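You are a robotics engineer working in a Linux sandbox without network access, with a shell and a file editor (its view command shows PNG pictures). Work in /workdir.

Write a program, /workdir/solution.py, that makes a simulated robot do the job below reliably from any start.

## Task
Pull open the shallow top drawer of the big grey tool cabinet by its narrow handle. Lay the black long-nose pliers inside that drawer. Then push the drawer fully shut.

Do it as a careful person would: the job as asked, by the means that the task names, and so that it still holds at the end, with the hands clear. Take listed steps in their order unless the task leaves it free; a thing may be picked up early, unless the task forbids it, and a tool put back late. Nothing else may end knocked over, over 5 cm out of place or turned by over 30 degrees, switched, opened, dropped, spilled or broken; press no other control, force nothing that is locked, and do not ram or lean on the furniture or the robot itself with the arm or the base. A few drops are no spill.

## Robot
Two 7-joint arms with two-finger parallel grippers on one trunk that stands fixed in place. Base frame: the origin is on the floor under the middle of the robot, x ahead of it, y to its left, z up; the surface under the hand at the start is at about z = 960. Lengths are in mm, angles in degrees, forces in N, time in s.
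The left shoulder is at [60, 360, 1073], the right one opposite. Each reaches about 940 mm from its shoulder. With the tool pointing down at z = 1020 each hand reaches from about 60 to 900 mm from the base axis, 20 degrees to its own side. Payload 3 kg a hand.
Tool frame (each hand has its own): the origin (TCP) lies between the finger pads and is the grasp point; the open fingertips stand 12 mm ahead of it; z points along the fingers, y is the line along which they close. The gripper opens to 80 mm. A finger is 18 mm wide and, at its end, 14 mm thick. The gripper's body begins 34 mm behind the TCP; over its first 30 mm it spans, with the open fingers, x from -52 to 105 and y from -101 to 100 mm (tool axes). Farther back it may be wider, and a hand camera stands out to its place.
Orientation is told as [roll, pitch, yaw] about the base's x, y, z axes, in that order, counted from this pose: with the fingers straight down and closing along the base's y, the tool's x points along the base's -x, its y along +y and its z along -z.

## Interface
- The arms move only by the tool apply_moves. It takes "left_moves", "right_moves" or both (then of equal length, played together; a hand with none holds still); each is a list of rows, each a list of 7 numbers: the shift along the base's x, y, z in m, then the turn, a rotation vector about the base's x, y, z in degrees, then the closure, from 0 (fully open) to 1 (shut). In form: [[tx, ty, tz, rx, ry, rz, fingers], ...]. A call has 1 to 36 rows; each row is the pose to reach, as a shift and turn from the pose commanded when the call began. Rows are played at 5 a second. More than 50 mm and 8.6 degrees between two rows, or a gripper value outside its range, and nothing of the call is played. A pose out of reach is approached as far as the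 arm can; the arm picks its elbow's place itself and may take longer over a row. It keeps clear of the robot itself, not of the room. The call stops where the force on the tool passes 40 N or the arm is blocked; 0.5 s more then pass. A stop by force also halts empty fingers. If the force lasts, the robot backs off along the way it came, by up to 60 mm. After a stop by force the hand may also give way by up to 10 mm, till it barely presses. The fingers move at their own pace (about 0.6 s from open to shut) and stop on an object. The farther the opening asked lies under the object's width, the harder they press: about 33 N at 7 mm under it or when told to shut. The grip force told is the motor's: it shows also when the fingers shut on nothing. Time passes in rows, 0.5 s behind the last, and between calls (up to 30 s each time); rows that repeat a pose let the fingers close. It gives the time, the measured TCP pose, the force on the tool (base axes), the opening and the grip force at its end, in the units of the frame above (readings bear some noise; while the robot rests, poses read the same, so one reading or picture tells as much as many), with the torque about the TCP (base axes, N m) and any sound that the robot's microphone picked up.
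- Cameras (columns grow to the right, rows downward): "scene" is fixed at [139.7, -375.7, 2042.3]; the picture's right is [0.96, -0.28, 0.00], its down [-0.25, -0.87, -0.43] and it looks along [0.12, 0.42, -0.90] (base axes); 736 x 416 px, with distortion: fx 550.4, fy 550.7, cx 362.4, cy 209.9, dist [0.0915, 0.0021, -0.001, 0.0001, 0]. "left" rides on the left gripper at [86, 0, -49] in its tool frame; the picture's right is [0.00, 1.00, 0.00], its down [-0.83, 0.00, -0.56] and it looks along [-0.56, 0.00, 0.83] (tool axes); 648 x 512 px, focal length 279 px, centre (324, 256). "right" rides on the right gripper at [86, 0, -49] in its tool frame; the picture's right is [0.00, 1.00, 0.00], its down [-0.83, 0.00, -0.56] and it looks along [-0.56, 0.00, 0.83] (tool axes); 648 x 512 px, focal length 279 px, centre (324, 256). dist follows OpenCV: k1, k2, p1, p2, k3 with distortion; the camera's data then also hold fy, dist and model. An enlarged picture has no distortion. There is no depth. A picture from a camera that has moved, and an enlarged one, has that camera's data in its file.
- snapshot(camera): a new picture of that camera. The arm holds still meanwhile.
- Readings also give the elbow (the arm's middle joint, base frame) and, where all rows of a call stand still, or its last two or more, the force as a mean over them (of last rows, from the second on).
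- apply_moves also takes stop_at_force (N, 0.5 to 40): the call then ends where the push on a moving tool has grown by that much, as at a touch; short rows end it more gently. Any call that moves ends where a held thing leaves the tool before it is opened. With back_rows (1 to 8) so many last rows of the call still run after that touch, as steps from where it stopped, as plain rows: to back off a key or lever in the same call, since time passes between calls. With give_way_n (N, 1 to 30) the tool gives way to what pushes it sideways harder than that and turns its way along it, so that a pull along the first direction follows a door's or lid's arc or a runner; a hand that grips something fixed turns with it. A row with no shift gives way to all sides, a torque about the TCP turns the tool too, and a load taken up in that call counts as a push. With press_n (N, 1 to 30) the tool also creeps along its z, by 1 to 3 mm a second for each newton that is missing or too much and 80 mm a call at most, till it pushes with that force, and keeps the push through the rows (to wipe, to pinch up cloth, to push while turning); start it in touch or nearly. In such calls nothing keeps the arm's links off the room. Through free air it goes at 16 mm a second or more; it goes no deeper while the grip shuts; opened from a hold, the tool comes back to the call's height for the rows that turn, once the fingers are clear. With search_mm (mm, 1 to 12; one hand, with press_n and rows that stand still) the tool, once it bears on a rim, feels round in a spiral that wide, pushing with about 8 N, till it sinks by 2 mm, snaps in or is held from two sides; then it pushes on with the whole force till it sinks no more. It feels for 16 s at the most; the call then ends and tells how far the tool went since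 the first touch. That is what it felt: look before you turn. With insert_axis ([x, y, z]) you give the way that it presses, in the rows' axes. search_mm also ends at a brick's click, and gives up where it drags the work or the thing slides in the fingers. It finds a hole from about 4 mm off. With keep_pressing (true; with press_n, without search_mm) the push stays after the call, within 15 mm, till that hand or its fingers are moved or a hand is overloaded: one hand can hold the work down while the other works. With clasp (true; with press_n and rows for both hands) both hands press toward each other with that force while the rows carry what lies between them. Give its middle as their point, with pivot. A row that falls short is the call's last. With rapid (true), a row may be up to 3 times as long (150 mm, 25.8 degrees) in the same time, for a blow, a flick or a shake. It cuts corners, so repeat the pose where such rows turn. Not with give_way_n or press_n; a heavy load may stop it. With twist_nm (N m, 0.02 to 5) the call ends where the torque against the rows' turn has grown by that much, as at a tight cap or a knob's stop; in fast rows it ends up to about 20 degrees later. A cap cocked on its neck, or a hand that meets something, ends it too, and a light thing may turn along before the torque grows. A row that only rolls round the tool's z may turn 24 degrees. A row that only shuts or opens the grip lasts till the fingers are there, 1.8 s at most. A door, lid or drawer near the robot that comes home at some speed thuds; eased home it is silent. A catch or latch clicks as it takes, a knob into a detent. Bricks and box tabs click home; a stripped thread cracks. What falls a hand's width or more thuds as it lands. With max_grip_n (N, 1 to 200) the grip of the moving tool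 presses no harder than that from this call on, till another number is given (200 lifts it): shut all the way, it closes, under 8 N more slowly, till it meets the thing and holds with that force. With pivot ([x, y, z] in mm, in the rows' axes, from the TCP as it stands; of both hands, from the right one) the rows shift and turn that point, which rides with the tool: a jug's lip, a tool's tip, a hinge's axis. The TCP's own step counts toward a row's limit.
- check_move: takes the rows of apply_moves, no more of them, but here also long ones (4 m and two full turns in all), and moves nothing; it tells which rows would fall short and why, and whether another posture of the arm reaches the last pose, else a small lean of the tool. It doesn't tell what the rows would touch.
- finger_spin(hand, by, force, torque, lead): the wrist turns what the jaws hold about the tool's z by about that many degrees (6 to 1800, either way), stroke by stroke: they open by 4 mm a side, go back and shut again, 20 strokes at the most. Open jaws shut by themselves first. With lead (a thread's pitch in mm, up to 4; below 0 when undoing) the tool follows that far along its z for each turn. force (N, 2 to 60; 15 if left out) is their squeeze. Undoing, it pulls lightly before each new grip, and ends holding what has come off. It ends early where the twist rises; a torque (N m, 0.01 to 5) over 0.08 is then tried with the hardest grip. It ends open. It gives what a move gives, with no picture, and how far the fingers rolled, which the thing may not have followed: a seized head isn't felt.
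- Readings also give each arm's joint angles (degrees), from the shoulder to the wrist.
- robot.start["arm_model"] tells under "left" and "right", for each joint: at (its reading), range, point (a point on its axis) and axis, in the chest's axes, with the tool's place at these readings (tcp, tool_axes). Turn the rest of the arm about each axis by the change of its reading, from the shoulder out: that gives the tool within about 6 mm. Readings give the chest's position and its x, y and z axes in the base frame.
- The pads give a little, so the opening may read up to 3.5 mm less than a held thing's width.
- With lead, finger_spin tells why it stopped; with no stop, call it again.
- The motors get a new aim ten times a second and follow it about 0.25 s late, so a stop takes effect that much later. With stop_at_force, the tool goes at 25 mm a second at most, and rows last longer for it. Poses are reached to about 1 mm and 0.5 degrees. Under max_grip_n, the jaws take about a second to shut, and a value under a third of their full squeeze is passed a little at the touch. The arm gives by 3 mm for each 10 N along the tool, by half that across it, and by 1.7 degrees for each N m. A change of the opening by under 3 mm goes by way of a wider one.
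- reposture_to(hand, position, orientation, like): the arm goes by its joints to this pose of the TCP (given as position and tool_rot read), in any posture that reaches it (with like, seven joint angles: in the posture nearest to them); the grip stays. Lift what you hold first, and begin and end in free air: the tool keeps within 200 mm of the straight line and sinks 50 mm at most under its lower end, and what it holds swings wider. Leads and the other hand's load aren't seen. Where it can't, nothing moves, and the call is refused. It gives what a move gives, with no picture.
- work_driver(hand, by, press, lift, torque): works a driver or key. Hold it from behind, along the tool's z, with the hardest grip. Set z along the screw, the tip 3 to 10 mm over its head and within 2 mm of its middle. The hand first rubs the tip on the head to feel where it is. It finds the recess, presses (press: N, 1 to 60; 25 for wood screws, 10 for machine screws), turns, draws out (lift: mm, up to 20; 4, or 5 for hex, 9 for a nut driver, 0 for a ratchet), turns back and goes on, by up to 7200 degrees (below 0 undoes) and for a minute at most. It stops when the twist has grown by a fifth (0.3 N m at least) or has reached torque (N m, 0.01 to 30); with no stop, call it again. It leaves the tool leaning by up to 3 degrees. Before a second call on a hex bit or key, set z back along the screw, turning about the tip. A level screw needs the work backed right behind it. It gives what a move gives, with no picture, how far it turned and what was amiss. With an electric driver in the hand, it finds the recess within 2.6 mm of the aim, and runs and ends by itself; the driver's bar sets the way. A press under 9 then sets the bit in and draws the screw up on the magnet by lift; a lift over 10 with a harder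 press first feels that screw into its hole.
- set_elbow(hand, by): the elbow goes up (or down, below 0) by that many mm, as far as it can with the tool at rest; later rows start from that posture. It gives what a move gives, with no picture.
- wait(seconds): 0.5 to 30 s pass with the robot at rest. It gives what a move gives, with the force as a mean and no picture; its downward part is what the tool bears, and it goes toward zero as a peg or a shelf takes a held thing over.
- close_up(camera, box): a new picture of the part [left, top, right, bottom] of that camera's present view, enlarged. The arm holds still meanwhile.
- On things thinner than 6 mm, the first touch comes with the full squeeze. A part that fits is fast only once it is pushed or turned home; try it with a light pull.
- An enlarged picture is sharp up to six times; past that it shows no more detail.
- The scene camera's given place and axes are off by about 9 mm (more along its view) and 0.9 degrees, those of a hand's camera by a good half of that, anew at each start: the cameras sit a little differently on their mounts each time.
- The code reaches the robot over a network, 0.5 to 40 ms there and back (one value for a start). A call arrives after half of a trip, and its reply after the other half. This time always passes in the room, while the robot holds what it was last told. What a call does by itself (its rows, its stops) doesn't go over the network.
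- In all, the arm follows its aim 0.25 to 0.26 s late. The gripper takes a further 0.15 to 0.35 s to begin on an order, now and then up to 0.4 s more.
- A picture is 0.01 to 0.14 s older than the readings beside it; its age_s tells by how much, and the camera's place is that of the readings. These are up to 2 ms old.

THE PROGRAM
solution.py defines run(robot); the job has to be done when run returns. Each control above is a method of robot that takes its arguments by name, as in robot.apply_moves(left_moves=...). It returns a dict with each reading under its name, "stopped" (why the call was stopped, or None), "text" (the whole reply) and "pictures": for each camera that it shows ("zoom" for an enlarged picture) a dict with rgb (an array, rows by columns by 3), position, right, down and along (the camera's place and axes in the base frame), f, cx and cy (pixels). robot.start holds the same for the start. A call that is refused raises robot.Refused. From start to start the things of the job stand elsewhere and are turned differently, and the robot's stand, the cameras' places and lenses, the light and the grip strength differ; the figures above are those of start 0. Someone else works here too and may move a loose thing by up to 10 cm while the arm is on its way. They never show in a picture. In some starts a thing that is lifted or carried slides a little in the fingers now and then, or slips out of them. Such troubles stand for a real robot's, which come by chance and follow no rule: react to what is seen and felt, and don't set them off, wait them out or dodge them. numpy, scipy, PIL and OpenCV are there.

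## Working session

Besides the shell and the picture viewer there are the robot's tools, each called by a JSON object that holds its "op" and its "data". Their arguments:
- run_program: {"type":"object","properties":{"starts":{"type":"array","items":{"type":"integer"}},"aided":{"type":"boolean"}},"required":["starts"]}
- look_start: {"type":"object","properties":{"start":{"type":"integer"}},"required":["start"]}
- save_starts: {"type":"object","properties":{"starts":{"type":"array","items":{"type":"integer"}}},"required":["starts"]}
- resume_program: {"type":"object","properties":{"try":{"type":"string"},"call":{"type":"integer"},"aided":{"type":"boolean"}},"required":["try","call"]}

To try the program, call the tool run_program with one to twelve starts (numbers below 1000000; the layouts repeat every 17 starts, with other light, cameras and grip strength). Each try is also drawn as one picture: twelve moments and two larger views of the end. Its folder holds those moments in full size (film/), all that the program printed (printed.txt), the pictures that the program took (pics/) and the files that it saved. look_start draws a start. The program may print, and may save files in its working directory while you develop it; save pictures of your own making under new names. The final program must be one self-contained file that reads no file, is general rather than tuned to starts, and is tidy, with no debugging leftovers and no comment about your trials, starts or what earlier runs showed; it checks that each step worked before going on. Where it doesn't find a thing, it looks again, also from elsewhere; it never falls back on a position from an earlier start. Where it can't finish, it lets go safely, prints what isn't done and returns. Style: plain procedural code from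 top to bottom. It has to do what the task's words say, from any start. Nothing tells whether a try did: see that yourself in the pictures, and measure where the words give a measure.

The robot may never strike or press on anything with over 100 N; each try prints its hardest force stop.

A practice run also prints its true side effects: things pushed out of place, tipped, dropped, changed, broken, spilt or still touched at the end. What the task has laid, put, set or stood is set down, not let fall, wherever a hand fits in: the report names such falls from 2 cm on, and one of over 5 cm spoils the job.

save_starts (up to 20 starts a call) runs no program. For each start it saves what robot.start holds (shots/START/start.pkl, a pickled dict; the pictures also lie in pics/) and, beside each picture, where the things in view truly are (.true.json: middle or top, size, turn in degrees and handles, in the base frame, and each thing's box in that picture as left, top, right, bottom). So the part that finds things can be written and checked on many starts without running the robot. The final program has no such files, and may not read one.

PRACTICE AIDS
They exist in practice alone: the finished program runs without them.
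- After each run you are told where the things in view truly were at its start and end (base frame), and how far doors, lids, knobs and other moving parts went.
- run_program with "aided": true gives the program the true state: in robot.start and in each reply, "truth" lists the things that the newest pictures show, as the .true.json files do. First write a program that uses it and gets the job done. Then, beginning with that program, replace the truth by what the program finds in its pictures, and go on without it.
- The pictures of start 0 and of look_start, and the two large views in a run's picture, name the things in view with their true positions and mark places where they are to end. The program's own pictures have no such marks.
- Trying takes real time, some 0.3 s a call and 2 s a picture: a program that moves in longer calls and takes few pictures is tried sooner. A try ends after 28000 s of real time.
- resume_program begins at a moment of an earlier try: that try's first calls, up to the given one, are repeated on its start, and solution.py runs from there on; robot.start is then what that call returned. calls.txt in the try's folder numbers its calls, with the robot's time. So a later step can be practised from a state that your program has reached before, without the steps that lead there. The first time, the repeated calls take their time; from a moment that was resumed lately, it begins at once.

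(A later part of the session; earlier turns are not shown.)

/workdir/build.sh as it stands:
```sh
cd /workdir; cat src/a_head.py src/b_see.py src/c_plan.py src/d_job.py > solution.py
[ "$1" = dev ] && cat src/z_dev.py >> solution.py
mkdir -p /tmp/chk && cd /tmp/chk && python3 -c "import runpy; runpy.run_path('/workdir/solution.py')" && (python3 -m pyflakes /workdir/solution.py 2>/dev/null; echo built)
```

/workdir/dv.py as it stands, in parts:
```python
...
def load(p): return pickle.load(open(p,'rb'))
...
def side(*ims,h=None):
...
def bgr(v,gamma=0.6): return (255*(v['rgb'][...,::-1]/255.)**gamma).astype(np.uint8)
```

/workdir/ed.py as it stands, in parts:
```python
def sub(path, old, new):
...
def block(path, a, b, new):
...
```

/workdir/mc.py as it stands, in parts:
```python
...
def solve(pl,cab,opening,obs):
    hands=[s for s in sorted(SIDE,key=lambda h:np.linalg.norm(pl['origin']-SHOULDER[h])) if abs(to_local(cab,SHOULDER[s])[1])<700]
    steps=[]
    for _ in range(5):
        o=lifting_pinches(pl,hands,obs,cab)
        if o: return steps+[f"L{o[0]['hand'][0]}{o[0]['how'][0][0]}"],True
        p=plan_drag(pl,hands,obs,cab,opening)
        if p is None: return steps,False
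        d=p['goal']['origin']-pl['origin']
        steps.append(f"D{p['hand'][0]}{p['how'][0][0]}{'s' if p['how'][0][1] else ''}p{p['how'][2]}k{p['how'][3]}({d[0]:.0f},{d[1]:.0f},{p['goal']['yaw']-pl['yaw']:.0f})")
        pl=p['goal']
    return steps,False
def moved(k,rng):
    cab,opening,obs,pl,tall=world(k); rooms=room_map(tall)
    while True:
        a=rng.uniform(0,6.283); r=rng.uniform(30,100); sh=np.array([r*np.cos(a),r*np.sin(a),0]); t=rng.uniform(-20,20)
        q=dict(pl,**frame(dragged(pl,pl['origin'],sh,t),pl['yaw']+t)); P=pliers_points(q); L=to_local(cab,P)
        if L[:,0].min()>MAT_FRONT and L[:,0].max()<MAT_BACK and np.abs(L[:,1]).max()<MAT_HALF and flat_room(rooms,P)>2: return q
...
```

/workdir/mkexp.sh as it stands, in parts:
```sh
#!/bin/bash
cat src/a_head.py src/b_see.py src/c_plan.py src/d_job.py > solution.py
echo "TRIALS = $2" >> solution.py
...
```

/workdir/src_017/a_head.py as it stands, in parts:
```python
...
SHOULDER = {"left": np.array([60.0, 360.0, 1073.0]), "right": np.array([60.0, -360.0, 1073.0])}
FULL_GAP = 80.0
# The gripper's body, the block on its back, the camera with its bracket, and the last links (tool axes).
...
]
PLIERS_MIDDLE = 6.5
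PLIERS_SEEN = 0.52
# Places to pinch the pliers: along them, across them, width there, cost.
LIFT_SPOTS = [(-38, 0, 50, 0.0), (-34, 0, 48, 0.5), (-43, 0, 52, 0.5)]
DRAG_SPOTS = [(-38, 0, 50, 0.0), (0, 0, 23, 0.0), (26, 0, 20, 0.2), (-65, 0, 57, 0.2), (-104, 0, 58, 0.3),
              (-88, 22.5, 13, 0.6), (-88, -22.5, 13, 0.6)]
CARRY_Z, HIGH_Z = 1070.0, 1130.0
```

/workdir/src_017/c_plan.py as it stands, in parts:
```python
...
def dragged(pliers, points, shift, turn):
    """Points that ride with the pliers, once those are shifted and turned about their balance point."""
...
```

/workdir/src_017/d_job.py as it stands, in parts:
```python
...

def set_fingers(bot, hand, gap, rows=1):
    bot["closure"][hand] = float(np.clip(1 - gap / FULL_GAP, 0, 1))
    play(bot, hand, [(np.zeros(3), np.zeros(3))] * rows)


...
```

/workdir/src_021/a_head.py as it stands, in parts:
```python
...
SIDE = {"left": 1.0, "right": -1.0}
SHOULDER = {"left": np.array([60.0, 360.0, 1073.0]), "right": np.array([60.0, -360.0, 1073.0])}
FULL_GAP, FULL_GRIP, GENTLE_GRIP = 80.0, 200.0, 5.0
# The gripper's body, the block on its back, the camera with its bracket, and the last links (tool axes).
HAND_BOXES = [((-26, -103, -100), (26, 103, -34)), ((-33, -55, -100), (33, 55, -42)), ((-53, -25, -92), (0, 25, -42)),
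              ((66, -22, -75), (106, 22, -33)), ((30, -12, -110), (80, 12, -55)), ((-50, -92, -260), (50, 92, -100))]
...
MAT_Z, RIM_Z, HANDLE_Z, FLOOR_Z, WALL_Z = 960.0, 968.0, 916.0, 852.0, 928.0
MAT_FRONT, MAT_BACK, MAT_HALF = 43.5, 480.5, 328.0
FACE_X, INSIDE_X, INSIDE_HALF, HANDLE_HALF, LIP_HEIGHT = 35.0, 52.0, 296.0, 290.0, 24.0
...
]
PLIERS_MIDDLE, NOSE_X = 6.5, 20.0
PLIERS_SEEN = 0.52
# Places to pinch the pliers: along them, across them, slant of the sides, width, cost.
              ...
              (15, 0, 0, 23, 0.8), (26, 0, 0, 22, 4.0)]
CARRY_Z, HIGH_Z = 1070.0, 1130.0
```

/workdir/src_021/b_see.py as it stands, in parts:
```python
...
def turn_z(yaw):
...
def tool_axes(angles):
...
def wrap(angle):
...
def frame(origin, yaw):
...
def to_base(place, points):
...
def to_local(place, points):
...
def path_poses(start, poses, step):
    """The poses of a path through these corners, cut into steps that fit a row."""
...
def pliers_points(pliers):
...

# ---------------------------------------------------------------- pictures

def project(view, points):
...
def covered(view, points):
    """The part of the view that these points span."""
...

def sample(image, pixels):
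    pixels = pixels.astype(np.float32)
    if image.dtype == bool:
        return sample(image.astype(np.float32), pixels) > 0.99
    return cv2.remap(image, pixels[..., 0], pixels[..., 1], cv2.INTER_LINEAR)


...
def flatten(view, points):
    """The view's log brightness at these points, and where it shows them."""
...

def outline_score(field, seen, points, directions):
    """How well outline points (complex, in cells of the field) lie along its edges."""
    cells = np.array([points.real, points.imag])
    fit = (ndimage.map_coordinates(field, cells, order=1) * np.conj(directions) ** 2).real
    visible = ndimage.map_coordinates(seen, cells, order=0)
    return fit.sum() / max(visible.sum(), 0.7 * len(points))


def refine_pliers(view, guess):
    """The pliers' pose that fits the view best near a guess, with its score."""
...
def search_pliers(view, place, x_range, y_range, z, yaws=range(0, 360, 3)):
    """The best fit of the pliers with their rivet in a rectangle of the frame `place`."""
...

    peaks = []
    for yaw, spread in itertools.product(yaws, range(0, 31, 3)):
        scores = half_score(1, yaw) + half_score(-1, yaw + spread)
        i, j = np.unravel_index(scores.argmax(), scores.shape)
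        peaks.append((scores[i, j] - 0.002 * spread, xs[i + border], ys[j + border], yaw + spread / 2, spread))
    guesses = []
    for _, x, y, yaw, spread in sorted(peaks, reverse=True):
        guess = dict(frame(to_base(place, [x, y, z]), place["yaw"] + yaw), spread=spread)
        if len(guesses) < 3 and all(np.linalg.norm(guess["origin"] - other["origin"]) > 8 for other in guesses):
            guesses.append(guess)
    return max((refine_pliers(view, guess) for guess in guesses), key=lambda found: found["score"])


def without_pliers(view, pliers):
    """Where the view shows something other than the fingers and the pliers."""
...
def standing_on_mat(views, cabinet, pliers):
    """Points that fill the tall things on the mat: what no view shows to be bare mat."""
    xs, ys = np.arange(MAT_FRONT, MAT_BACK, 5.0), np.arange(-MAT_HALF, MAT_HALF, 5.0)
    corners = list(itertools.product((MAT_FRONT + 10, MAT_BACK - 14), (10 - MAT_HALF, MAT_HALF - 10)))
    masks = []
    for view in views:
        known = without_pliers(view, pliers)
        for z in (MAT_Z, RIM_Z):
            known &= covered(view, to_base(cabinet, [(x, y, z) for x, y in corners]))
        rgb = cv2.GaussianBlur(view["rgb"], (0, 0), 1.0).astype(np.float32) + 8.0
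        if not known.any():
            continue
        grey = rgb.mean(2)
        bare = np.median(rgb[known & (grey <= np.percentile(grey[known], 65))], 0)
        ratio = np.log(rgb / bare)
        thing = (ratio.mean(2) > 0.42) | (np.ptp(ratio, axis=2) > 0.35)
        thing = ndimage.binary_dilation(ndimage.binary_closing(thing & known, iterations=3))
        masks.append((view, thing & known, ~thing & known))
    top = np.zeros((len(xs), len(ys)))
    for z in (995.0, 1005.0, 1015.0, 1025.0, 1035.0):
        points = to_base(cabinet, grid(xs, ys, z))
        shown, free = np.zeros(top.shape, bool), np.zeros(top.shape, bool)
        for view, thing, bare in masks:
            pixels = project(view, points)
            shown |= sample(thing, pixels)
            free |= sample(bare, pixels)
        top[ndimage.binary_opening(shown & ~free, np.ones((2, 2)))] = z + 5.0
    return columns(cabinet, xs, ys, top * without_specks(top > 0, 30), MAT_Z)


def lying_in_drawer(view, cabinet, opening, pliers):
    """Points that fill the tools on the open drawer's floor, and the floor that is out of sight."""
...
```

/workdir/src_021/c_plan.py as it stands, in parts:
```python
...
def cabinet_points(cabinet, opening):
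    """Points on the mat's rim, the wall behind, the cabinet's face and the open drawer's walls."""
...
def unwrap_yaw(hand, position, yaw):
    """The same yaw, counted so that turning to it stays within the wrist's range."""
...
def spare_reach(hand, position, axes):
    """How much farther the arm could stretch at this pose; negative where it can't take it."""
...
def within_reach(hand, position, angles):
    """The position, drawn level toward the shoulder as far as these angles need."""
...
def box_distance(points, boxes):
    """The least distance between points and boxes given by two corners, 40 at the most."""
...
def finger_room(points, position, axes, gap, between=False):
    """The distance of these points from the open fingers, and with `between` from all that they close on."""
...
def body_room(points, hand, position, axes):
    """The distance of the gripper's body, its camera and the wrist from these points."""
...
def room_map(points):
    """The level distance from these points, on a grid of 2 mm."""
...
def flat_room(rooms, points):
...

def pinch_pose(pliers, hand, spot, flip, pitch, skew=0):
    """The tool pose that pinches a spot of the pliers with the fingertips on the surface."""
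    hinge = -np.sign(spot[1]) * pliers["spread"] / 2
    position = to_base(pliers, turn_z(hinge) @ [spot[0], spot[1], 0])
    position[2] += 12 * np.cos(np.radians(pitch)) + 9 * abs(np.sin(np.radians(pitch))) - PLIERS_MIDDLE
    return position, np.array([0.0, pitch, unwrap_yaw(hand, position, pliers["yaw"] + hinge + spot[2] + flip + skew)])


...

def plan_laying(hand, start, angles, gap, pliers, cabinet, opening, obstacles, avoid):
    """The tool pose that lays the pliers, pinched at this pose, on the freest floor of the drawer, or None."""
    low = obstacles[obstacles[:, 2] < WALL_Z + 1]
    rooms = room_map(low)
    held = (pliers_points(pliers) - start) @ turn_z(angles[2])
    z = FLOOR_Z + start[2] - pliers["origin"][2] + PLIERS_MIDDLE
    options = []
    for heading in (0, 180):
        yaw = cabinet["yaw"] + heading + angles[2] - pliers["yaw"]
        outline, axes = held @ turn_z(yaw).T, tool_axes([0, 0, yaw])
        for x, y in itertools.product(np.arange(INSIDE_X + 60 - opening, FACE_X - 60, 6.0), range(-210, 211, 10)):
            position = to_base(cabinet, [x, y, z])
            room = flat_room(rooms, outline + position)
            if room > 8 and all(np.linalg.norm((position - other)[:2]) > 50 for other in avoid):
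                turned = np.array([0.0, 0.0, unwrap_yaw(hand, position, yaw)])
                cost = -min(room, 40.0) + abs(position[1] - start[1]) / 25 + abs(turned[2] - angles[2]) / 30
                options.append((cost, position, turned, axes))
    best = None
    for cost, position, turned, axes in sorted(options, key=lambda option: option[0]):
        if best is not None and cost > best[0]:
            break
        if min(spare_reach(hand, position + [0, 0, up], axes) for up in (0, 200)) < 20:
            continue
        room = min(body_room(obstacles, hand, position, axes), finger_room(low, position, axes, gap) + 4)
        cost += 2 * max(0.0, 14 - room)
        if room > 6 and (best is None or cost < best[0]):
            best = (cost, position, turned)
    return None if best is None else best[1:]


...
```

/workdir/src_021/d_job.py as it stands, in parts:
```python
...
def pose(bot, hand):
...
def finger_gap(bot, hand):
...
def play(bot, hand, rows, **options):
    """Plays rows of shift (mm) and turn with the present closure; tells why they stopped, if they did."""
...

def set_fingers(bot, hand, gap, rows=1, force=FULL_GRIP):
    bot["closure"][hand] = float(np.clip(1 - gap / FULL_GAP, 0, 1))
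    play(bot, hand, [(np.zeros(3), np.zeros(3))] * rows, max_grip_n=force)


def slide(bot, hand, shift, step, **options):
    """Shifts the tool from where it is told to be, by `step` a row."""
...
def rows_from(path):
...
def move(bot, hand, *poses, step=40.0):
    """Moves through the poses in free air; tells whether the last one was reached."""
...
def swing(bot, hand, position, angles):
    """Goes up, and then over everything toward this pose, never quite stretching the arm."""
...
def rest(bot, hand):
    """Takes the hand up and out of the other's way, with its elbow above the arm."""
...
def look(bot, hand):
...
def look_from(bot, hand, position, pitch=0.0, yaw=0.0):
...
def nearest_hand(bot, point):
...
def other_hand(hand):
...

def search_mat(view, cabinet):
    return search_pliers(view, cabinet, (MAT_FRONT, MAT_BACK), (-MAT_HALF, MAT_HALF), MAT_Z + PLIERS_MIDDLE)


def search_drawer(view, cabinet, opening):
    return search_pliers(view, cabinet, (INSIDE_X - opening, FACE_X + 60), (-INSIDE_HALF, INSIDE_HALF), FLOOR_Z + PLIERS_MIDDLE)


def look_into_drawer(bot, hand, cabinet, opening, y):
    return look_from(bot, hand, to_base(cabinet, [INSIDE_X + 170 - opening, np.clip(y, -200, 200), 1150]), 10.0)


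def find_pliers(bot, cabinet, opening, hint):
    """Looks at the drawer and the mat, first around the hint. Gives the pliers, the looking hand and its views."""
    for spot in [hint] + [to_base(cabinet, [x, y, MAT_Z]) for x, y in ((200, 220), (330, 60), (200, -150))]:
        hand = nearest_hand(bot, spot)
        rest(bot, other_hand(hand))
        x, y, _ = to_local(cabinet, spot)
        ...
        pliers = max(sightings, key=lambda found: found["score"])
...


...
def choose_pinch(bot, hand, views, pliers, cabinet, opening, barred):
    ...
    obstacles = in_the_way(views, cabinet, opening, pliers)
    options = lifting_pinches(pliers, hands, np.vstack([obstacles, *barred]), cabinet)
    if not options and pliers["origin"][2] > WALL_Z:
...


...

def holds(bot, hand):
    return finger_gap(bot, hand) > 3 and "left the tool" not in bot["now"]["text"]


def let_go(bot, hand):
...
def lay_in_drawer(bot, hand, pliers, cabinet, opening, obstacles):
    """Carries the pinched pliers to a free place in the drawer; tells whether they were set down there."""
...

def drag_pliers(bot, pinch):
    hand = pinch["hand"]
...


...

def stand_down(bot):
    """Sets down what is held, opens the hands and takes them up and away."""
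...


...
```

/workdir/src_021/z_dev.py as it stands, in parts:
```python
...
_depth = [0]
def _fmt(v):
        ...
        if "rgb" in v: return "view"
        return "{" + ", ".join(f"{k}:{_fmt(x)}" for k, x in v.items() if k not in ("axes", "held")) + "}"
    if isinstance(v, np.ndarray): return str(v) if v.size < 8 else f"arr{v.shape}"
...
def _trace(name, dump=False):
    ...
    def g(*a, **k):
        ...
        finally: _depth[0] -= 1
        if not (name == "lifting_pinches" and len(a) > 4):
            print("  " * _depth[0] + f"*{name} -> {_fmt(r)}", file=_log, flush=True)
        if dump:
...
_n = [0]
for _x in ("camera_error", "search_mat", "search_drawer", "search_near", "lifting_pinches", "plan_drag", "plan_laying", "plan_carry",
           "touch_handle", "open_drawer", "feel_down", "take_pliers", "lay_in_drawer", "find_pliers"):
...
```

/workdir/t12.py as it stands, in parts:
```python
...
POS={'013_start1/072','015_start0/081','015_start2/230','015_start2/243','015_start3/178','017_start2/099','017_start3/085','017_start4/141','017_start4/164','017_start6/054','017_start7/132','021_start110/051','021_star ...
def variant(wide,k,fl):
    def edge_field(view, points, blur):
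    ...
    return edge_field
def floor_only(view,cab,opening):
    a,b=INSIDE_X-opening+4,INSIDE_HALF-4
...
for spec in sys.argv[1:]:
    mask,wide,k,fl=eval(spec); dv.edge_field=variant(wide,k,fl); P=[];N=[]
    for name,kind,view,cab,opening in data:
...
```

```bash
cd /workdir && python3 - <<'EOF'
s=open('t12.py').read()
a=s.index('def variant'); b=s.index('def floor_only')
s=s[:a]+'''def variant(mode,wide,k,fl):
    def edge_field(view, points, blur):
        grey, seen = flatten(view, points)
        cell=np.linalg.norm(points[1,0]-points[0,0])
        if mode=='g': grey=grey-cv2.GaussianBlur(grey,(0,0),wide/cell)
        if mode=='m':
            q=np.clip((grey-2)*70,0,255).astype(np.uint8)
            grey=grey-cv2.GaussianBlur(cv2.medianBlur(q,int(wide/cell)|1).astype(np.float32),(0,0),1.5/cell)/70
        slope = ndimage.gaussian_filter(grey, blur, order=(1, 0)) + 1j * ndimage.gaussian_filter(grey, blur, order=(0, 1))
        seen = ndimage.binary_erosion(seen, iterations=2)
        power = np.abs(slope) ** 2
        floor = k * np.median(power[seen]) + fl if seen.any() else 1.0
        return (-slope ** 2 / (power + floor) * seen).astype(np.complex64), seen
    return edge_field
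'''+s[b:]
s=s.replace("mask,wide,k,fl=eval(spec); dv.edge_field=variant(wide,k,fl)","mask,mode,wide,k,fl=eval(spec); dv.edge_field=variant(mode,wide,k,fl)")
open('t12.py','w').write(s)
EOF
export OMP_NUM_THREADS=1; (python3 t12.py "1,'g',6,2,1e-5" "1,'g',12,2,1e-5" "1,'g',3,2,1e-5" &  python3 t12.py "1,'m',50,2,1e-5" "0,'m',50,2,1e-5" "1,'m',30,2,1e-5"; wait)
```

```text
1,'g',6,2,1e-5 pos [0.55, 0.56, 0.56, 0.56, 0.56, 0.56] 0.6 neg [0.44, 0.45, 0.45, 0.45, 0.49, 0.5] 0.41
1,'m',50,2,1e-5 pos [0.57, 0.57, 0.58, 0.59, 0.6, 0.6] 0.61 neg [0.47, 0.47, 0.48, 0.49, 0.5, 0.5] 0.44
1,'g',12,2,1e-5 pos [0.56, 0.57, 0.57, 0.57, 0.57, 0.58] 0.6 neg [0.47, 0.48, 0.49, 0.5, 0.5, 0.51] 0.46
0,'m',50,2,1e-5 pos [0.57, 0.57, 0.58, 0.58, 0.59, 0.59] 0.61 neg [0.48, 0.48, 0.48, 0.49, 0.5, 0.5] 0.47
1,'g',3,2,1e-5 pos [0.48, 0.49, 0.52, 0.53, 0.53, 0.53] 0.57 neg [0.38, 0.38, 0.39, 0.4, 0.42, 0.43] 0.36
1,'m',30,2,1e-5 pos [0.58, 0.58, 0.59, 0.59, 0.6, 0.6] 0.63 neg [0.42, 0.43, 0.43, 0.43, 0.44, 0.44] 0.4
```

```bash
cd /workdir && cat ed.py && python3 - <<'EOF'
from ed import *
# seeing
block('b_see.py','def edge_field(','def outline_score(','''def edge_field(view, points, blur):
    """Edge directions on a grid of points, as doubled angles whose size saturates with contrast."""
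    grey, seen = flatten(view, points)
    stride = round(5 / np.linalg.norm(points[1, 0] - points[0, 0]) + 0.1)
    around = np.zeros((4 * stride + 1, 4 * stride + 1), bool)
    around[::stride, ::stride] = True
    slope = 0j
    for unit, order in ((1, (1, 0)), (1j, (0, 1))):
        rise = ndimage.gaussian_filter(grey, blur, order=order)
        slope = slope + unit * (rise - ndimage.median_filter(rise, footprint=around))
    seen = ndimage.binary_erosion(seen, iterations=2)
    power = np.abs(slope) ** 2
    floor = 2.0 * np.median(power[seen]) + 1e-5 if seen.any() else 1.0
    return (-slope ** 2 / (power + floor) * seen).astype(np.complex64), seen


''')
sub('b_see.py','''        guess = dict(frame(to_base(place, [x, y, z]), place["yaw"] + yaw), spread=spread)
        if len(guesses) < 3 and all(np.linalg.norm(guess["origin"] - other["origin"]) > 8 for other in guesses):
            guesses.append(guess)
''','''        guess = dict(frame(to_base(place, [x, y, z]), place["yaw"] + yaw), spread=spread)
        if len(guesses) < 4 and all(distance_apart(guess, other) > 10 for other in guesses):
            guesses.append(guess)
''')
sub('a_head.py','PLIERS_SEEN = 0.52','PLIERS_SEEN = 0.52')
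sub('b_see.py','''# ---------------------------------------------------------------- pictures
''','''def distance_apart(pliers, other):
    """How far any point of the pliers lies from its place in the other pose."""
    return np.linalg.norm(pliers_points(pliers) - pliers_points(other), axis=1).max()


# ---------------------------------------------------------------- pictures
''')
sub('d_job.py','''def search_drawer(view, cabinet, opening):
    return search_pliers(view, cabinet, (INSIDE_X - opening, FACE_X + 60), (-INSIDE_HALF, INSIDE_HALF), FLOOR_Z + PLIERS_MIDDLE)
''','''def search_drawer(view, cabinet, opening):
    front, sides = INSIDE_X - opening, (-INSIDE_HALF, INSIDE_HALF)
    floor = covered(view, to_base(cabinet, list(itertools.product((front + 4, 200), sides, (FLOOR_Z,)))))
    top = covered(view, to_base(cabinet, list(itertools.product((FACE_X - 5, 300), (-340, 340), (WALL_Z, RIM_Z)))))
    view = dict(view, clear=view["clear"] & floor & ~top)
    return search_pliers(view, cabinet, (front, FACE_X + 60), sides, FLOOR_Z + PLIERS_MIDDLE)
''')
EOF
cat > t12.py <<'EOF'
from dv import *
data=load('/tmp/high.pkl')
POS={'013_start1/072','015_start0/081','015_start2/230','015_start2/243','015_start3/178','017_start2/099','017_start3/085','017_start4/141','017_start4/164','017_start6/054','017_start7/132','021_start110/051','021_start111/051','021_start112/067','021_start113/053','021_start114/055','021_start115/056','021_start116/051','021_start117/128','021_start117/151','021_start118/070','021_start4/145','021_start4/168'}
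P=[];N=[]; t=time.time()
for name,kind,view,cab,opening in data:
    if kind!=sys.argv[1]: continue
    if kind=='drawer':
        r=search_drawer(view,cab,opening); (P if name.rsplit('_',1)[0] in POS else N).append(round(r['score'],2))
    else:
        r=search_mat(view,cab); P.append(round(r['score'],2))
        if r['score']>.55: N.append(round(search_mat(dict(view,clear=without_pliers(view,r)),cab)['score'],2))
print('pos',sorted(P),'\nneg',sorted(N),time.time()-t,flush=True)
EOF
export OMP_NUM_THREADS=1; (python3 t12.py drawer & python3 t12.py mat; wait); python3 t9.py | cut -d'|' -f1,3
```

```text
def sub(path, old, new):
    path='/workdir/src/'+path
    s=open(path).read(); assert s.count(old)==1,(path,old,s.count(old)); open(path,'w').write(s.replace(old,new))
def block(path, a, b, new):
    path='/workdir/src/'+path
    s=open(path).read(); i=s.index(a); j=s.index(b,i) if b else len(s); open(path,'w').write(s[:i]+new+s[j:])
pos [0.6, 0.61, 0.62, 0.62, 0.63, 0.63, 0.63, 0.64, 0.64, 0.64, 0.64, 0.65, 0.65, 0.66, 0.66, 0.68, 0.68, 0.68, 0.69, 0.7, 0.7, 0.72, 0.76] 
neg [0.34, 0.34, 0.35, 0.35, 0.35, 0.35, 0.35, 0.35, 0.36, 0.36, 0.36, 0.36, 0.36, 0.37, 0.37, 0.37, 0.37, 0.37, 0.37, 0.37, 0.38, 0.38, 0.38, 0.38, 0.38, 0.38, 0.38, 0.38, 0.38, 0.38, 0.38, 0.39, 0.39, 0.39, 0.39, 0.4, 0.41, 0.41] 110.72483396530151
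pos [0.34, 0.38, 0.39, 0.41, 0.71, 0.71, 0.72, 0.72, 0.73, 0.73, 0.73, 0.74, 0.74, 0.75, 0.75, 0.75, 0.76, 0.76, 0.76, 0.76, 0.76, 0.76, 0.76, 0.77, 0.77, 0.78, 0.78, 0.79, 0.79, 0.79, 0.8, 0.8, 0.81, 0.81, 0.81, 0.81, 0.82, 0.82, 0.83, 0.83, 0.84, 0.84, 0.84, 0.84, 0.84, 0.85, 0.85, 0.85, 0.85, 0.85, 0.85, 0.85, 0.85, 0.85, 0.85, 0.86, 0.86, 0.86, 0.86, 0.86, 0.86, 0.86, 0.86] 
neg [0.35, 0.35, 0.36, 0.37, 0.38, 0.38, 0.39, 0.39, 0.39, 0.39, 0.4, 0.4, 0.4, 0.41, 0.41, 0.41, 0.41, 0.41, 0.42, 0.42, 0.42, 0.42, 0.42, 0.43, 0.43, 0.44, 0.44, 0.45, 0.45, 0.45, 0.45, 0.45, 0.45, 0.45, 0.46, 0.46, 0.47, 0.47, 0.47, 0.48, 0.49, 0.49, 0.49, 0.5, 0.5, 0.5, 0.5, 0.5, 0.51, 0.51, 0.51, 0.51, 0.52, 0.52, 0.52, 0.52, 0.53, 0.53, 0.53] 254.49303269386292
021_start109/050_right true shift 1 dyaw -0 | local 0 0 sp1 0.81
021_start109/078_left true shift 0 dyaw -0 | local 2 -1 sp1 0.80
021_start109/118_right true shift 2 dyaw -0 | local 0 0 sp0 0.80
021_start109/143_left true shift 0 dyaw -0 | local 2 1 sp0 0.74
021_start109/181_right true shift 2 dyaw -0 | local 1 1 sp1 0.82
021_start109/205_left true shift 0 dyaw -0 | local 1 -0 sp1 0.78
021_start110/040_left true shift 0 dyaw -0 | local 2 0 sp1 0.83
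021_start111/040_left true shift 1 dyaw 0 | local 1 0 sp2 0.85
021_start112/052_left true shift 2 dyaw -0 | local 7 -0 sp0 0.81
021_start113/041_left true shift 2 dyaw -0 | local 2 0 sp1 0.80
021_start114/040_left true shift 1 dyaw 0 | local 0 0 sp0 0.66
021_start115/041_left true shift 3 dyaw -1 | local 6 -0 sp0 0.77
021_start116/040_left true shift 2 dyaw 0 | local 1 -0 sp1 0.87
021_start117/058_left true shift 3 dyaw 6 | local 2 0 sp10 0.75
021_start117/101_left true shift 2 dyaw 5 | local 1 0 sp11 0.65
021_start117/141_left true shift 3 dyaw 5 | local 1 0 sp10 0.64
021_start118/040_left true shift 35 dyaw 30 | local 6 0 sp1 0.26
021_start118/058_left true shift 3 dyaw 8 | local 1 -1 sp17 0.74
021_start4/064_left true shift 1 dyaw 5 | local 0 2 sp7 0.87
021_start4/087_left true shift 0 dyaw 0 | local 2 -0 sp1 0.86
021_start4/113_left true shift 1 dyaw 0 | local 3 0 sp2 0.78
021_start4/132_left true shift 1 dyaw 0 | local 1 -0 sp1 0.78
021_start4/158_left true shift 0 dyaw 1 | local 1 0 sp3 0.79
021_start5/046_left true shift 0 dyaw 0 | local 2 -2 sp2 0.54
021_start5/069_left true shift 70 dyaw -28 | local 2 -2 sp4 0.06
```

```bash
cd /workdir && python3 - <<'EOF'
from ed import *
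block('b_see.py','def edge_field(','def outline_score(','''def edge_field(view, points, blur):
    """Edge directions on a grid of points, as doubled angles whose size saturates with contrast. Shading is left out."""
    grey, seen = flatten(view, points)
    shrink = np.linalg.norm(points[1, 0] - points[0, 0]) / 5.0
    slope = 0j
    for unit, order in ((1, (1, 0)), (1j, (0, 1))):
        rise = ndimage.gaussian_filter(grey, blur, order=order)
        shading = cv2.medianBlur(cv2.resize(rise, None, fx=shrink, fy=shrink, interpolation=cv2.INTER_AREA), 5)
        slope = slope + unit * (rise - cv2.resize(shading, rise.shape[::-1]))
    seen = ndimage.binary_erosion(seen, iterations=2)
    power = np.abs(slope) ** 2
    floor = 2.0 * np.median(power[seen]) + 1e-5 if seen.any() else 1.0
    return (-slope ** 2 / (power + floor) * seen).astype(np.complex64), seen


''')
block('d_job.py','def search_mat(','def look_into_drawer(','''def search_mat(view, cabinet):
    depth, sides = (MAT_FRONT, MAT_BACK), (-MAT_HALF, MAT_HALF)
    view = dict(view, clear=view["clear"] & box_in_view(view, cabinet, depth, sides, [MAT_Z]))
    return search_pliers(view, cabinet, depth, sides, MAT_Z + PLIERS_MIDDLE)


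def search_drawer(view, cabinet, opening):
    front, sides = INSIDE_X - opening, (-INSIDE_HALF, INSIDE_HALF)
    floor = box_in_view(view, cabinet, (front + 4, 200), sides, [FLOOR_Z])
    top = box_in_view(view, cabinet, (FACE_X - 5, 300), (-MAT_HALF - 12, MAT_HALF + 12), (WALL_Z, RIM_Z))
    view = dict(view, clear=view["clear"] & floor & ~top)
    return search_pliers(view, cabinet, (front, FACE_X + 60), sides, FLOOR_Z + PLIERS_MIDDLE)


''')
sub('b_see.py','''def sample(image, pixels):''','''def box_in_view(view, place, *spans):
    return covered(view, to_base(place, list(itertools.product(*spans))))


def sample(image, pixels):''')
sub('b_see.py','''    corners = list(itertools.product((MAT_FRONT + 10, MAT_BACK - 14), (10 - MAT_HALF, MAT_HALF - 10)))
''','')
sub('b_see.py','''            known &= covered(view, to_base(cabinet, [(x, y, z) for x, y in corners]))
''','''            known &= box_in_view(view, cabinet, (MAT_FRONT + 10, MAT_BACK - 14), (10 - MAT_HALF, MAT_HALF - 10), [z])
''')
EOF
export OMP_NUM_THREADS=1; (python3 t12.py drawer & python3 t12.py mat; wait)
```

```text
pos [0.59, 0.61, 0.62, 0.62, 0.63, 0.63, 0.63, 0.64, 0.64, 0.64, 0.64, 0.64, 0.65, 0.65, 0.67, 0.67, 0.68, 0.68, 0.69, 0.7, 0.7, 0.72, 0.76] 
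neg [0.35, 0.35, 0.36, 0.36, 0.36, 0.37, 0.37, 0.37, 0.37, 0.37, 0.37, 0.37, 0.37, 0.38, 0.38, 0.38, 0.38, 0.38, 0.39, 0.39, 0.39, 0.39, 0.39, 0.39, 0.39, 0.39, 0.39, 0.39, 0.4, 0.4, 0.4, 0.4, 0.4, 0.41, 0.41, 0.41, 0.41, 0.42] 70.43964791297913
pos [0.38, 0.4, 0.4, 0.41, 0.72, 0.72, 0.72, 0.73, 0.73, 0.73, 0.73, 0.74, 0.74, 0.75, 0.76, 0.76, 0.76, 0.76, 0.77, 0.78, 0.78, 0.78, 0.78, 0.78, 0.79, 0.79, 0.79, 0.79, 0.8, 0.8, 0.8, 0.8, 0.81, 0.81, 0.81, 0.82, 0.82, 0.83, 0.83, 0.83, 0.83, 0.84, 0.84, 0.84, 0.84, 0.84, 0.85, 0.85, 0.85, 0.85, 0.85, 0.85, 0.85, 0.85, 0.85, 0.86, 0.86, 0.86, 0.86, 0.86, 0.86, 0.87, 0.88] 
neg [0.25, 0.27, 0.27, 0.28, 0.28, 0.28, 0.29, 0.29, 0.29, 0.29, 0.29, 0.3, 0.3, 0.3, 0.3, 0.3, 0.3, 0.31, 0.31, 0.31, 0.31, 0.31, 0.31, 0.32, 0.32, 0.32, 0.32, 0.32, 0.32, 0.33, 0.33, 0.34, 0.34, 0.34, 0.35, 0.35, 0.36, 0.38, 0.38, 0.38, 0.38, 0.39, 0.39, 0.39, 0.4, 0.4, 0.41, 0.41, 0.48, 0.49, 0.5, 0.5, 0.5, 0.51, 0.51, 0.52, 0.53, 0.53, 0.55] 156.12989020347595
```

```bash
cd /workdir && cat > t13.py <<'EOF'
from dv import *
data=load('/tmp/high.pkl'); ims=[]
for name,kind,view,cab,opening in data[int(sys.argv[1])::2]:
    if kind!='mat': continue
    r=search_mat(view,cab)
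    if r['score']>.55:
        n=search_mat(dict(view,clear=without_pliers(view,r)),cab)
        if n['score']>.45:
            print(name,round(n['score'],2),to_local(cab,n['origin']),round(n['yaw']),n['spread'],flush=True)
            im=bgr(view).copy()
            for p in project(view,pliers_points(n)).astype(int): cv2.circle(im,tuple(map(int,p)),1,(0,255,0),-1)
            ims.append(im)
cv2.imwrite(f'/tmp/n{sys.argv[1]}.png',side(*ims[:3],h=400))
EOF
export OMP_NUM_THREADS=1; (python3 t13.py 0 & python3 t13.py 1; wait); cp /tmp/n0.png v1.png
```

```text
013_start3/029_left 0.51 [206.6 -88.2 966.5] -98 9.314230522254132
015_start0/029_left 0.55 [202.2 -91.7 966.5] -94 2.0739601812981903
015_start3/030_left 0.51 [ 203.5 -101.2  966.5] -101 10.694469607209195
017_start3/030_left 0.52 [208.2 -87.9 966.5] -98 9.218725261564035
017_start4/029_left 0.5 [ 367.6 -281.6  966.5] 11 0.0
017_start5/028_left 0.5 [210.  -58.7 966.5] -99 10.111228879550707
017_start7/028_left 0.53 [211.6 -61.6 966.5] -99 9.302986726278522
021_start114/028_left 0.49 [ 201.6 -138.1  966.5] -99 10.284290047049074
021_start109/029_left 0.53 [213.1 -55.6 966.5] -98 10.36060918635723
021_start117/029_left 0.5 [198.1 -89.4 966.5] -93 2.2116678140237687
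021_start5/028_left 0.48 [208.4 -57.6 966.5] -98 8.002718132651216
```

View /workdir/v1.png

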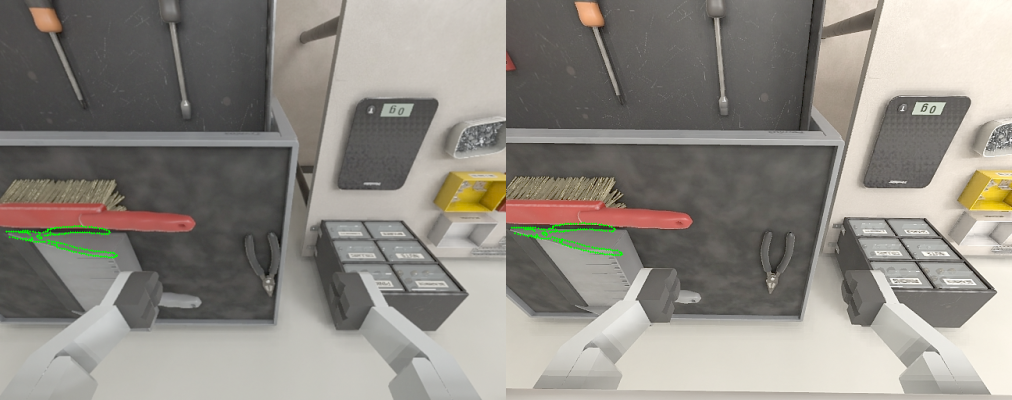

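```bash
cd /workdir && python3 - <<'EOF'
from ed import *
sub('a_head.py','FULL_GAP, FULL_GRIP, GENTLE_GRIP = 80.0, 200.0, 5.0','FULL_GAP = 80.0')
block('a_head.py','PLIERS_MIDDLE, NOSE_X','CARRY_Z,','''PLIERS_MIDDLE = 6.5
SEEN_ON_MAT, SEEN_IN_DRAWER, SEEN_FROM_CLOSE = 0.58, 0.51, 0.42
# Spots to take the pliers by: along them, across them, slant of the sides, width, cost.
# The first lie near the balance point. The others have parallel sides, so a leaning hand can't squeeze them out.
LIFT_SPOTS = [(-41, 0, 0, 51, 0.0), (-56, 20.2, -9, 14, 0.3), (-56, -20.2, 9, 14, 0.3), (-36, 0, 0, 49, 0.6)]
HANDLE_SPOTS = [(-58, 20.5, -8, 14, 0.3), (-58, -20.5, 8, 14, 0.3), (-88, 22.3, 2, 14, 0.3), (-88, -22.3, -2, 14, 0.3),
                (-110, 20.6, 6, 14, 0.6), (-110, -20.6, -6, 14, 0.6)]
DRAG_SPOTS = [(6, 0, 0, 23, 0.0), (-88, 0, 0, 58, 0.2), (15, 0, 0, 23, 0.8), *HANDLE_SPOTS]
PRESS_SPOTS = [(0, 0, 0, 23, 1.0), *HANDLE_SPOTS]
# Stances of the hand at a spot: roll, pitch, and yaw from the spot's sides. A rolled hand presses with one finger.
UPRIGHT = [(0, 0, 0), (0, 0, 180)]
PITCHED = list(itertools.product([0], (0, -10, -18, 15, 26, 35, 42), (0, 180)))
ROLLED = list(itertools.product((-12, 12, -24, 24), [0], range(0, 360, 15)))
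''')
block('c_plan.py','def pinch_pose(','def plan_laying(','''def grasp_pose(pliers, hand, spot, stance):
    """The tool pose that pinches a spot with the fingertips on the surface or, rolled, sets the lower one on the spot."""
    roll, pitch, yaw = stance
    hinge = -np.sign(spot[1]) * pliers["spread"] / 2
    point = to_base(pliers, turn_z(hinge) @ [spot[0], spot[1], 0])
    angles = np.array([roll, pitch, unwrap_yaw(hand, point, pliers["yaw"] + hinge + spot[2] + yaw)])
    if roll:
        return point + [0, 0, PLIERS_MIDDLE] - tool_axes(angles) @ [0, -np.sign(roll) * (FULL_GAP / 2 + 11), 12], angles
    return point + [0, 0, 12 * np.cos(np.radians(pitch)) + 9 * abs(np.sin(np.radians(pitch))) - PLIERS_MIDDLE], angles


def grasps(pliers, hands, obstacles, spots, stances, margin=0.0):
    """The grasps of the pliers that are in reach and touch nothing else, the best first."""
    outline = pliers_points(pliers)
    around = obstacles[np.abs(obstacles - pliers["origin"]).max(1) < 260]
    found = []
    for hand, spot, stance in itertools.product(hands, spots, stances):
        position, angles = grasp_pose(pliers, hand, spot, stance)
        axes, press = tool_axes(angles), stance[0] != 0
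        reach = min(spare_reach(hand, position, axes), spare_reach(hand, position + [0, 0, 70], axes))
        if reach < 6 + 2 * margin or box_distance((outline - position) @ axes, HAND_BOXES) < 4 + PLIERS_MIDDLE:
            continue
        body = body_room(obstacles, hand, position, axes)
        if body < 9 + margin:
            continue
        gaps = [FULL_GAP] if press else [min(spot[3] + extra, FULL_GAP) for extra in (10, 14, 20, 26)]
        rooms = [min(finger_room(outline, position, axes, gap) + 1.5,
                     finger_room(around, position, axes, gap, not press), 9.0) for gap in gaps]
        if max(rooms) < 4:
            continue
        turned = abs(angles[2] - unwrap_yaw(hand, position, 0.0)) / 400
        cost = (spot[4] + press + np.abs(angles[:2]).sum() / 45 + turned + 0.3 * (hand != hands[0]) + (9 - max(rooms)) / 5
                + max(0.0, 28 - body) / 10 + max(0.0, 30 - reach) / 20)
        found.append({"cost": cost, "hand": hand, "spot": spot, "stance": stance, "press": press, "gap": gaps[np.argmax(rooms)],
                      "position": position, "angles": angles, "pliers": pliers, "held": (outline - position) @ axes})
    return sorted(found, key=lambda grasp: grasp["cost"])


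def finger_places(grasp):
    """Two points that, as obstacles, bar the fingers from this grasp."""
    return grasp["position"] + np.outer([1, -1], tool_axes(grasp["angles"])[:, 1]) * (grasp["gap"] / 2 + 4) + [0, 0, 2]


def lifting_grasps(pliers, hands, obstacles, cabinet, margin=0.0):
    """Upright pinches near the pliers' balance point; none while they lie partly under the cabinet's top."""
    if pliers["origin"][2] < WALL_Z and to_local(cabinet, pliers_points(pliers))[:, 0].max() > FACE_X - 6:
        return []
    return grasps(pliers, hands, obstacles, LIFT_SPOTS, UPRIGHT, margin)


def dragging_grasps(pliers, hands, obstacles, spots, stances):
    """The best grasp of each kind to drag with."""
    kinds = {}
    for grasp in grasps(pliers, hands, obstacles, spots, stances):
        roll, pitch, yaw = grasp["stance"]
        kinds.setdefault((grasp["hand"], grasp["spot"], np.sign(roll), pitch > 20, yaw // 90), grasp)
    return list(kinds.values())[:24]


def drag_end(grasp, goal):
    position, angles = grasp_pose(goal, grasp["hand"], grasp["spot"], grasp["stance"])
    return position, grasp["angles"] + wrap(angles - grasp["angles"])


def first_drag(options, goals, obstacles, fits):
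    """The first goal to which one of these grasps can drag the pliers, together with that grasp. Or None."""
    for goal in goals if options else ():
        for grasp in options:
            hand = grasp["hand"]
            if grasp["press"] and goal["yaw"] != grasp["pliers"]["yaw"]:
                continue
            for position, angles in path_poses(drag_end(grasp, goal), [(grasp["position"], grasp["angles"])], 9.0):
                axes = tool_axes(angles)
                if (abs(unwrap_yaw(hand, position, angles[2]) - angles[2]) > 1 or spare_reach(hand, position, axes) < 5
                        or not fits(grasp["held"] @ axes.T + position) or body_room(obstacles, hand, position, axes) < 8.5
                        or finger_room(obstacles, position, axes, grasp["gap"]) < 3):
                    break
            else:
                return dict(grasp, goal=goal)
    return None


def plan_drag(pliers, hands, obstacles, cabinet, opening):
    """A grasp that slides the pliers to where they can be lifted, or else to where a second drag can. Or None."""
    floor = pliers["origin"][2] - PLIERS_MIDDLE
    rooms = room_map(obstacles[np.abs(obstacles[:, 2] - floor) < 12])
    front, half = (MAT_FRONT, MAT_HALF) if floor > WALL_Z else (INSIDE_X - opening, INSIDE_HALF)

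    def room(points):
        x, y, _ = to_local(cabinet, points).T
        return min(flat_room(rooms, points), x.min() - front, MAT_BACK - x.max(), half - np.abs(y).max())

    def fits(points):
        return room(points) > tightest

    @functools.cache
    def lift_margin(k):
        return next((margin for margin in (9, 3) if lifting_grasps(places[k], hands, obstacles, cabinet, margin)), 0)

    def goals(margin):
        return (place for k, place in enumerate(places) if lift_margin(k) == margin)

    tightest, middle = min(room(pliers_points(pliers)) - 1.0, 4.0), to_base(pliers, [LIFT_SPOTS[0][0], 0, 0])
    moves = itertools.product(range(-240, 121, 15), range(-150, 151, 15), range(-80, 81, 20))
    places = [dict(pliers, **frame(turn_z(turn) @ (pliers["origin"] - middle) + middle + [x, y, 0], pliers["yaw"] + turn))
              for x, y, turn in sorted(moves, key=lambda move: np.hypot(*move[:2]) + 2 * abs(move[2]))[1:]]
    places = [place for place in places if room(pliers_points(place)) > 8]
    pinches = dragging_grasps(pliers, hands, obstacles, DRAG_SPOTS, PITCHED)
    plan = first_drag([pinch for pinch in pinches if pinch["cost"] < 2.5], itertools.islice(goals(9), 250), obstacles, fits)
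    if plan:
        return plan
    options = sorted(pinches + dragging_grasps(pliers, hands, obstacles, PRESS_SPOTS, ROLLED), key=lambda grasp: grasp["cost"])
    plan = first_drag(options, itertools.islice(itertools.chain(goals(9), goals(3)), 250), obstacles, fits)
    if plan:
        return plan
    halfway = filter(None, (first_drag(options, [place], obstacles, fits) for place in places[:800]))
    for plan in itertools.islice(halfway, 0, 80, 2):
        onward = dragging_grasps(plan["goal"], hands, obstacles, DRAG_SPOTS, PITCHED)
        if first_drag(onward, itertools.islice(goals(9), 0, 120, 3), obstacles, fits):
            return plan
    return None


''')
sub('d_job.py','''def set_fingers(bot, hand, gap, rows=1, force=FULL_GRIP):''','''def set_fingers(bot, hand, gap, rows=1):''')
sub('d_job.py',''' * rows, max_grip_n=force)''',''' * rows)''')
block('d_job.py','def find_pliers(','def holds(','''def is_seen(pliers):
    return pliers["score"] > (SEEN_ON_MAT if pliers["origin"][2] > WALL_Z else SEEN_IN_DRAWER)


def find_pliers(bot, cabinet, opening, hint):
    """Looks at the drawer and the mat, first around the hint. Gives the pliers, the looking hand and its views."""
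    for spot in [hint] + [to_base(cabinet, [x, y, MAT_Z]) for x, y in ((200, 220), (330, 60), (200, -150))]:
        hand = nearest_hand(bot, spot)
        rest(bot, other_hand(hand))
        x, y, _ = to_local(cabinet, spot)
        inside = look_into_drawer(bot, hand, cabinet, opening, y - 110 * SIDE[hand] if x > 0 else y)
        far = within_reach(hand, to_base(cabinet, [max(x, 150) + 90, y + 20 * SIDE[hand], 1190]), np.zeros(3))
        views = [look_from(bot, hand, place) for place in (far - [180, 90 * SIDE[hand], 0], far)]
        sightings = [search_mat(view, cabinet) for view in views] + [search_drawer(inside, cabinet, opening)]
        if any(map(is_seen, sightings)):
            return max(filter(is_seen, sightings), key=lambda found: found["score"]), hand, [inside] + views
    raise RuntimeError("the pliers were not found")


def in_the_way(views, cabinet, opening, pliers):
    return np.vstack([cabinet_points(cabinet, opening), standing_on_mat(views, cabinet, pliers),
                      lying_in_drawer(views[0], cabinet, opening, pliers)])


def choose_grasp(bot, hand, views, pliers, cabinet, opening, barred):
    """A grasp that lifts the pliers or else drags them, and the obstacles. Where room is short, it takes more looks."""
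    hands = [side for side in (hand, other_hand(hand)) if abs(to_local(cabinet, SHOULDER[side])[1]) < 700]
    obstacles = in_the_way(views, cabinet, opening, pliers)
    options = lifting_grasps(pliers, hands, np.vstack([obstacles, *barred]), cabinet)
    if not options and pliers["origin"][2] > WALL_Z:
        y = to_local(cabinet, pliers["origin"])[1]
        beside = look_from(bot, hand, to_base(cabinet, [270, y - 190 * np.sign(y), 1230]), 8.0)
        behind = look_from(bot, hand, to_base(cabinet, [300, y - 60 * np.sign(y), 1170]), 15.0, -160.0 * SIDE[hand])
        obstacles = in_the_way(views + [beside, behind], cabinet, opening, pliers)
        options = lifting_grasps(pliers, hands, np.vstack([obstacles, *barred]), cabinet)
    return options[0] if options else plan_drag(pliers, hands, np.vstack([obstacles, *barred]), cabinet, opening), obstacles


def feel_down(bot, hand, z):
    """Lowers the tool gently to a touch, at most to 6 mm under z; tells how far above z it touched, or None."""
    for lowest, step in ((z + 12, 5.0), (z - 6, 2.0)):
        drop = pose(bot, hand)[0][2] - lowest
        if drop > 0 and slide(bot, hand, [0, 0, -drop], step, stop_at_force=3):
            return pose(bot, hand)[0][2] - z
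    return None


def take_pliers(bot, grasp):
    """Goes over the pliers and takes them, looking again on the way down. Gives their pose as taken, or None."""
    hand, angles, spot = grasp["hand"], grasp["angles"], grasp["spot"]
    rest(bot, other_hand(hand))
    bot["closure"][hand] = 0.0
    if not (swing(bot, hand, np.append(grasp["position"][:2], HIGH_Z), angles)
            and move(bot, hand, (grasp["position"] + [0, 0, 75], angles))):
        return None
    pliers = search_pliers(look(bot, hand), grasp["pliers"], (-24, 24), (-24, 24), 0.0, range(-24, 16, 3))
    position, angles = grasp_pose(pliers, hand, spot, grasp["stance"])
    if not is_seen(pliers) or np.linalg.norm(position - grasp["position"]) > 16 or abs(wrap(angles - grasp["angles"])[2]) > 6:
        return None
    bot["closure"][hand] = 1 - grasp["gap"] / FULL_GAP
    if not move(bot, hand, (position + [0, 0, 45], angles), step=8.0):
        return None
    slide(bot, hand, np.append((position - pose(bot, hand)[0])[:2], -10.0), 10.0)
    touch = feel_down(bot, hand, position[2])
    if touch is None or abs(touch) > 3.5 or refine_pliers(look(bot, hand), pliers)["score"] < SEEN_FROM_CLOSE:
        return None
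    if grasp["press"]:
        return pliers
    set_fingers(bot, hand, 0, 3)
    if abs(finger_gap(bot, hand) - spot[3]) > (9 if "goal" in grasp else 4.5):
        set_fingers(bot, hand, grasp["gap"])
        return None
    bot["holding"] = hand
    return pliers if spot[1] else dict(pliers, spread=0.0)


''')
block('d_job.py','def drag_pliers(','def stand_down(','''def drag_pliers(bot, grasp):
    hand = grasp["hand"]
    start, angles = pose(bot, hand)
    position, turned = drag_end(grasp, grasp["goal"])
    if grasp["press"]:
        path = path_poses((start, angles), [(start, angles)] * 3 + [(np.append(position[:2], start[2]), angles)], 9.0)
        play(bot, hand, rows_from(path[:37]), press_n=6)
    else:
        move(bot, hand, (start + [0, 0, 1.5], angles), (np.append(position[:2], start[2] + 1.5), turned), step=12.0)
    let_go(bot, hand)


def stow_pliers(bot, cabinet, opening, hint):
    """Fetches the pliers from wherever they are until they are seen lying in the drawer."""
    failed, tries_inside = [], 0
    for _ in range(20):
        pliers, hand, views = find_pliers(bot, cabinet, opening, hint)
        hint, inside = pliers["origin"], pliers["origin"][2] < WALL_Z
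        tries_inside += inside
        failed = [grasp for grasp in failed if distance_apart(pliers, grasp["pliers"]) < 12]
        grasp, obstacles = choose_grasp(bot, hand, views, pliers, cabinet, opening, list(map(finger_places, failed)))
        if inside and (grasp is None or tries_inside > 4):
            print("The pliers lie in the drawer as they slipped in; the hand could not lay them anew.")
            return
        if grasp is None and not failed:
            raise RuntimeError("the hand has no room to take the pliers")
        failed = failed + [grasp] if grasp else []
        pliers = grasp and take_pliers(bot, grasp)
        if pliers is None:
            continue
        if "goal" in grasp:
            drag_pliers(bot, grasp)
            hint = grasp["goal"]["origin"]
            continue
        hand = grasp["hand"]
        laid = lay_in_drawer(bot, hand, pliers, cabinet, opening, obstacles)
        hint, failed, bot["holding"] = pose(bot, hand)[0], [], None
        if not laid:
            print("The pliers slipped out of the fingers; looking for them.")
        elif is_seen(search_drawer(look_into_drawer(bot, hand, cabinet, opening, to_local(cabinet, hint)[1]), cabinet, opening)):
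            return
    raise RuntimeError("the pliers could not be brought into the drawer")


''')
sub('z_dev.py','''("camera_error", "search_mat", "search_drawer", "search_near", "lifting_pinches",''','''("camera_error", "search_mat", "search_drawer", "search_pliers", "refine_pliers", "lifting_grasps",''')
sub('z_dev.py','''if not (name == "lifting_pinches" and len(a) > 4):''','''if not (name == "lifting_grasps" and len(a) > 4 or name == "search_pliers" and len(a) < 6 or name == "refine_pliers" and _depth[0] != 1):''')
sub('z_dev.py','''("axes", "held")''','''("axes", "held", "pliers", "press")''')
s=open('mc.py').read()
s=s.replace('lifting_pinches','lifting_grasps').replace("o[0]['how'][0][0]","o[0]['spot'][0]")
a=s.index("        steps.append(f\"D"); b=s.index("    return steps,False\ndef moved")
s=s[:a]+'''        steps.append(f"{'P' if p['press'] else 'D'}{p['hand'][0]}{p['spot'][0]}{'s' if p['spot'][1] else ''}{p['stance']}({d[0]:.0f},{d[1]:.0f},{p['goal']['yaw']-pl['yaw']:.0f})".replace(' ',''))
        g=p['goal']
        if p['press']:
            r=turn_z(pl['yaw'])@[p['spot'][0]+42,p['spot'][1],0]; t=np.degrees((r[0]*d[1]-r[1]*d[0])/(2500+r@r))*RNG.uniform(0,.8)
            c=to_base(g,[*p['spot'][:2],0]); g=dict(g,**frame(c+turn_z(t)@(g['origin']-c),g['yaw']+t))
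            L=to_local(cab,pliers_points(g))
            if np.abs(L[:,1]).max()>MAT_HALF or L[:,0].min()<MAT_FRONT: g=p['goal']
        pl=g
'''+s[b:]
s=s.replace("def moved(","RNG=np.random.default_rng(0)\ndef dragged(pl,pts,sh,t):\n    m=to_base(pl,[-41,0,0]); return (pts-m)@turn_z(t).T+m+sh\ndef moved(").replace("rng.uniform(-20,20)","rng.uniform(-36,36)").replace("for _ in range(5):","for _ in range(7):")
open('mc.py','w').write(s)
for f in ('t8.py','ev.sh','mcv.py','mcc.py'):
    s=open(f).read(); open(f,'w').write(s.replace('lifting_pinches','lifting_grasps'))
EOF
./build.sh dev && python3 t8.py 021_start5 021_start109 | cut -c1-330
```

```text
built
021_start5 []
2.929260492324829 {'cost': np.float64(5.03740642340962), 'hand': 'left', 'spot': (-58, -20.5, 8, 14, 0.3), 'stance': (24, 0, 150), 'press': True, 'gap': 80.0, 'position': array([ 800.8,   30.7, 1004.7]), 'angles': array([ 24. ,   0. , -55.9]), 'pliers': {'origin': array([706.7,  22.7, 966.5]), 'yaw': 145.60018489139782, 'axes': 
       [ 0.6, -0.8,  0. ],
       [ 0. ,  0. ,  1. ]]), 'spread': 0.945327288316762, 'score': 0.7901817403245804}, 'goal': {'origin': array([706.7,  97.7, 966.5]), 'yaw': 145.60018489139782, 'axes': array([[-0.8, -0.6,  0. ],
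       [ 0.6, -0.8,  0. ],
       [ 0. ,  0. ,  1. ]]), 'spread': 0.945327288316762, 'score': 0.7901817403245804}}
021_start109 []
4.429702520370483 {'cost': np.float64(1.7189050472281637), 'hand': 'left', 'spot': (-88, 22.3, 2, 14, 0.3), 'stance': (12, 0, 0), 'press': True, 'gap': 80.0, 'position': array([739.1, 167.6, 995.3]), 'angles': array([12. ,  0. , 15.2]), 'pliers': {'origin': array([842.3, 120.2, 966.5]), 'yaw': 13.942442594211997, 'axes': array([
       [ 0.2,  1. ,  0. ],
       [ 0. ,  0. ,  1. ]]), 'spread': 1.4992470972200662, 'score': 0.8478139545325314}, 'goal': {'origin': array([827.3, 105.2, 966.5]), 'yaw': 13.942442594211997, 'axes': array([[ 1. , -0.2,  0. ],
       [ 0.2,  1. ,  0. ],
       [ 0. ,  0. ,  1. ]]), 'spread': 1.4992470972200662, 'score': 0.8478139545325314}}
```

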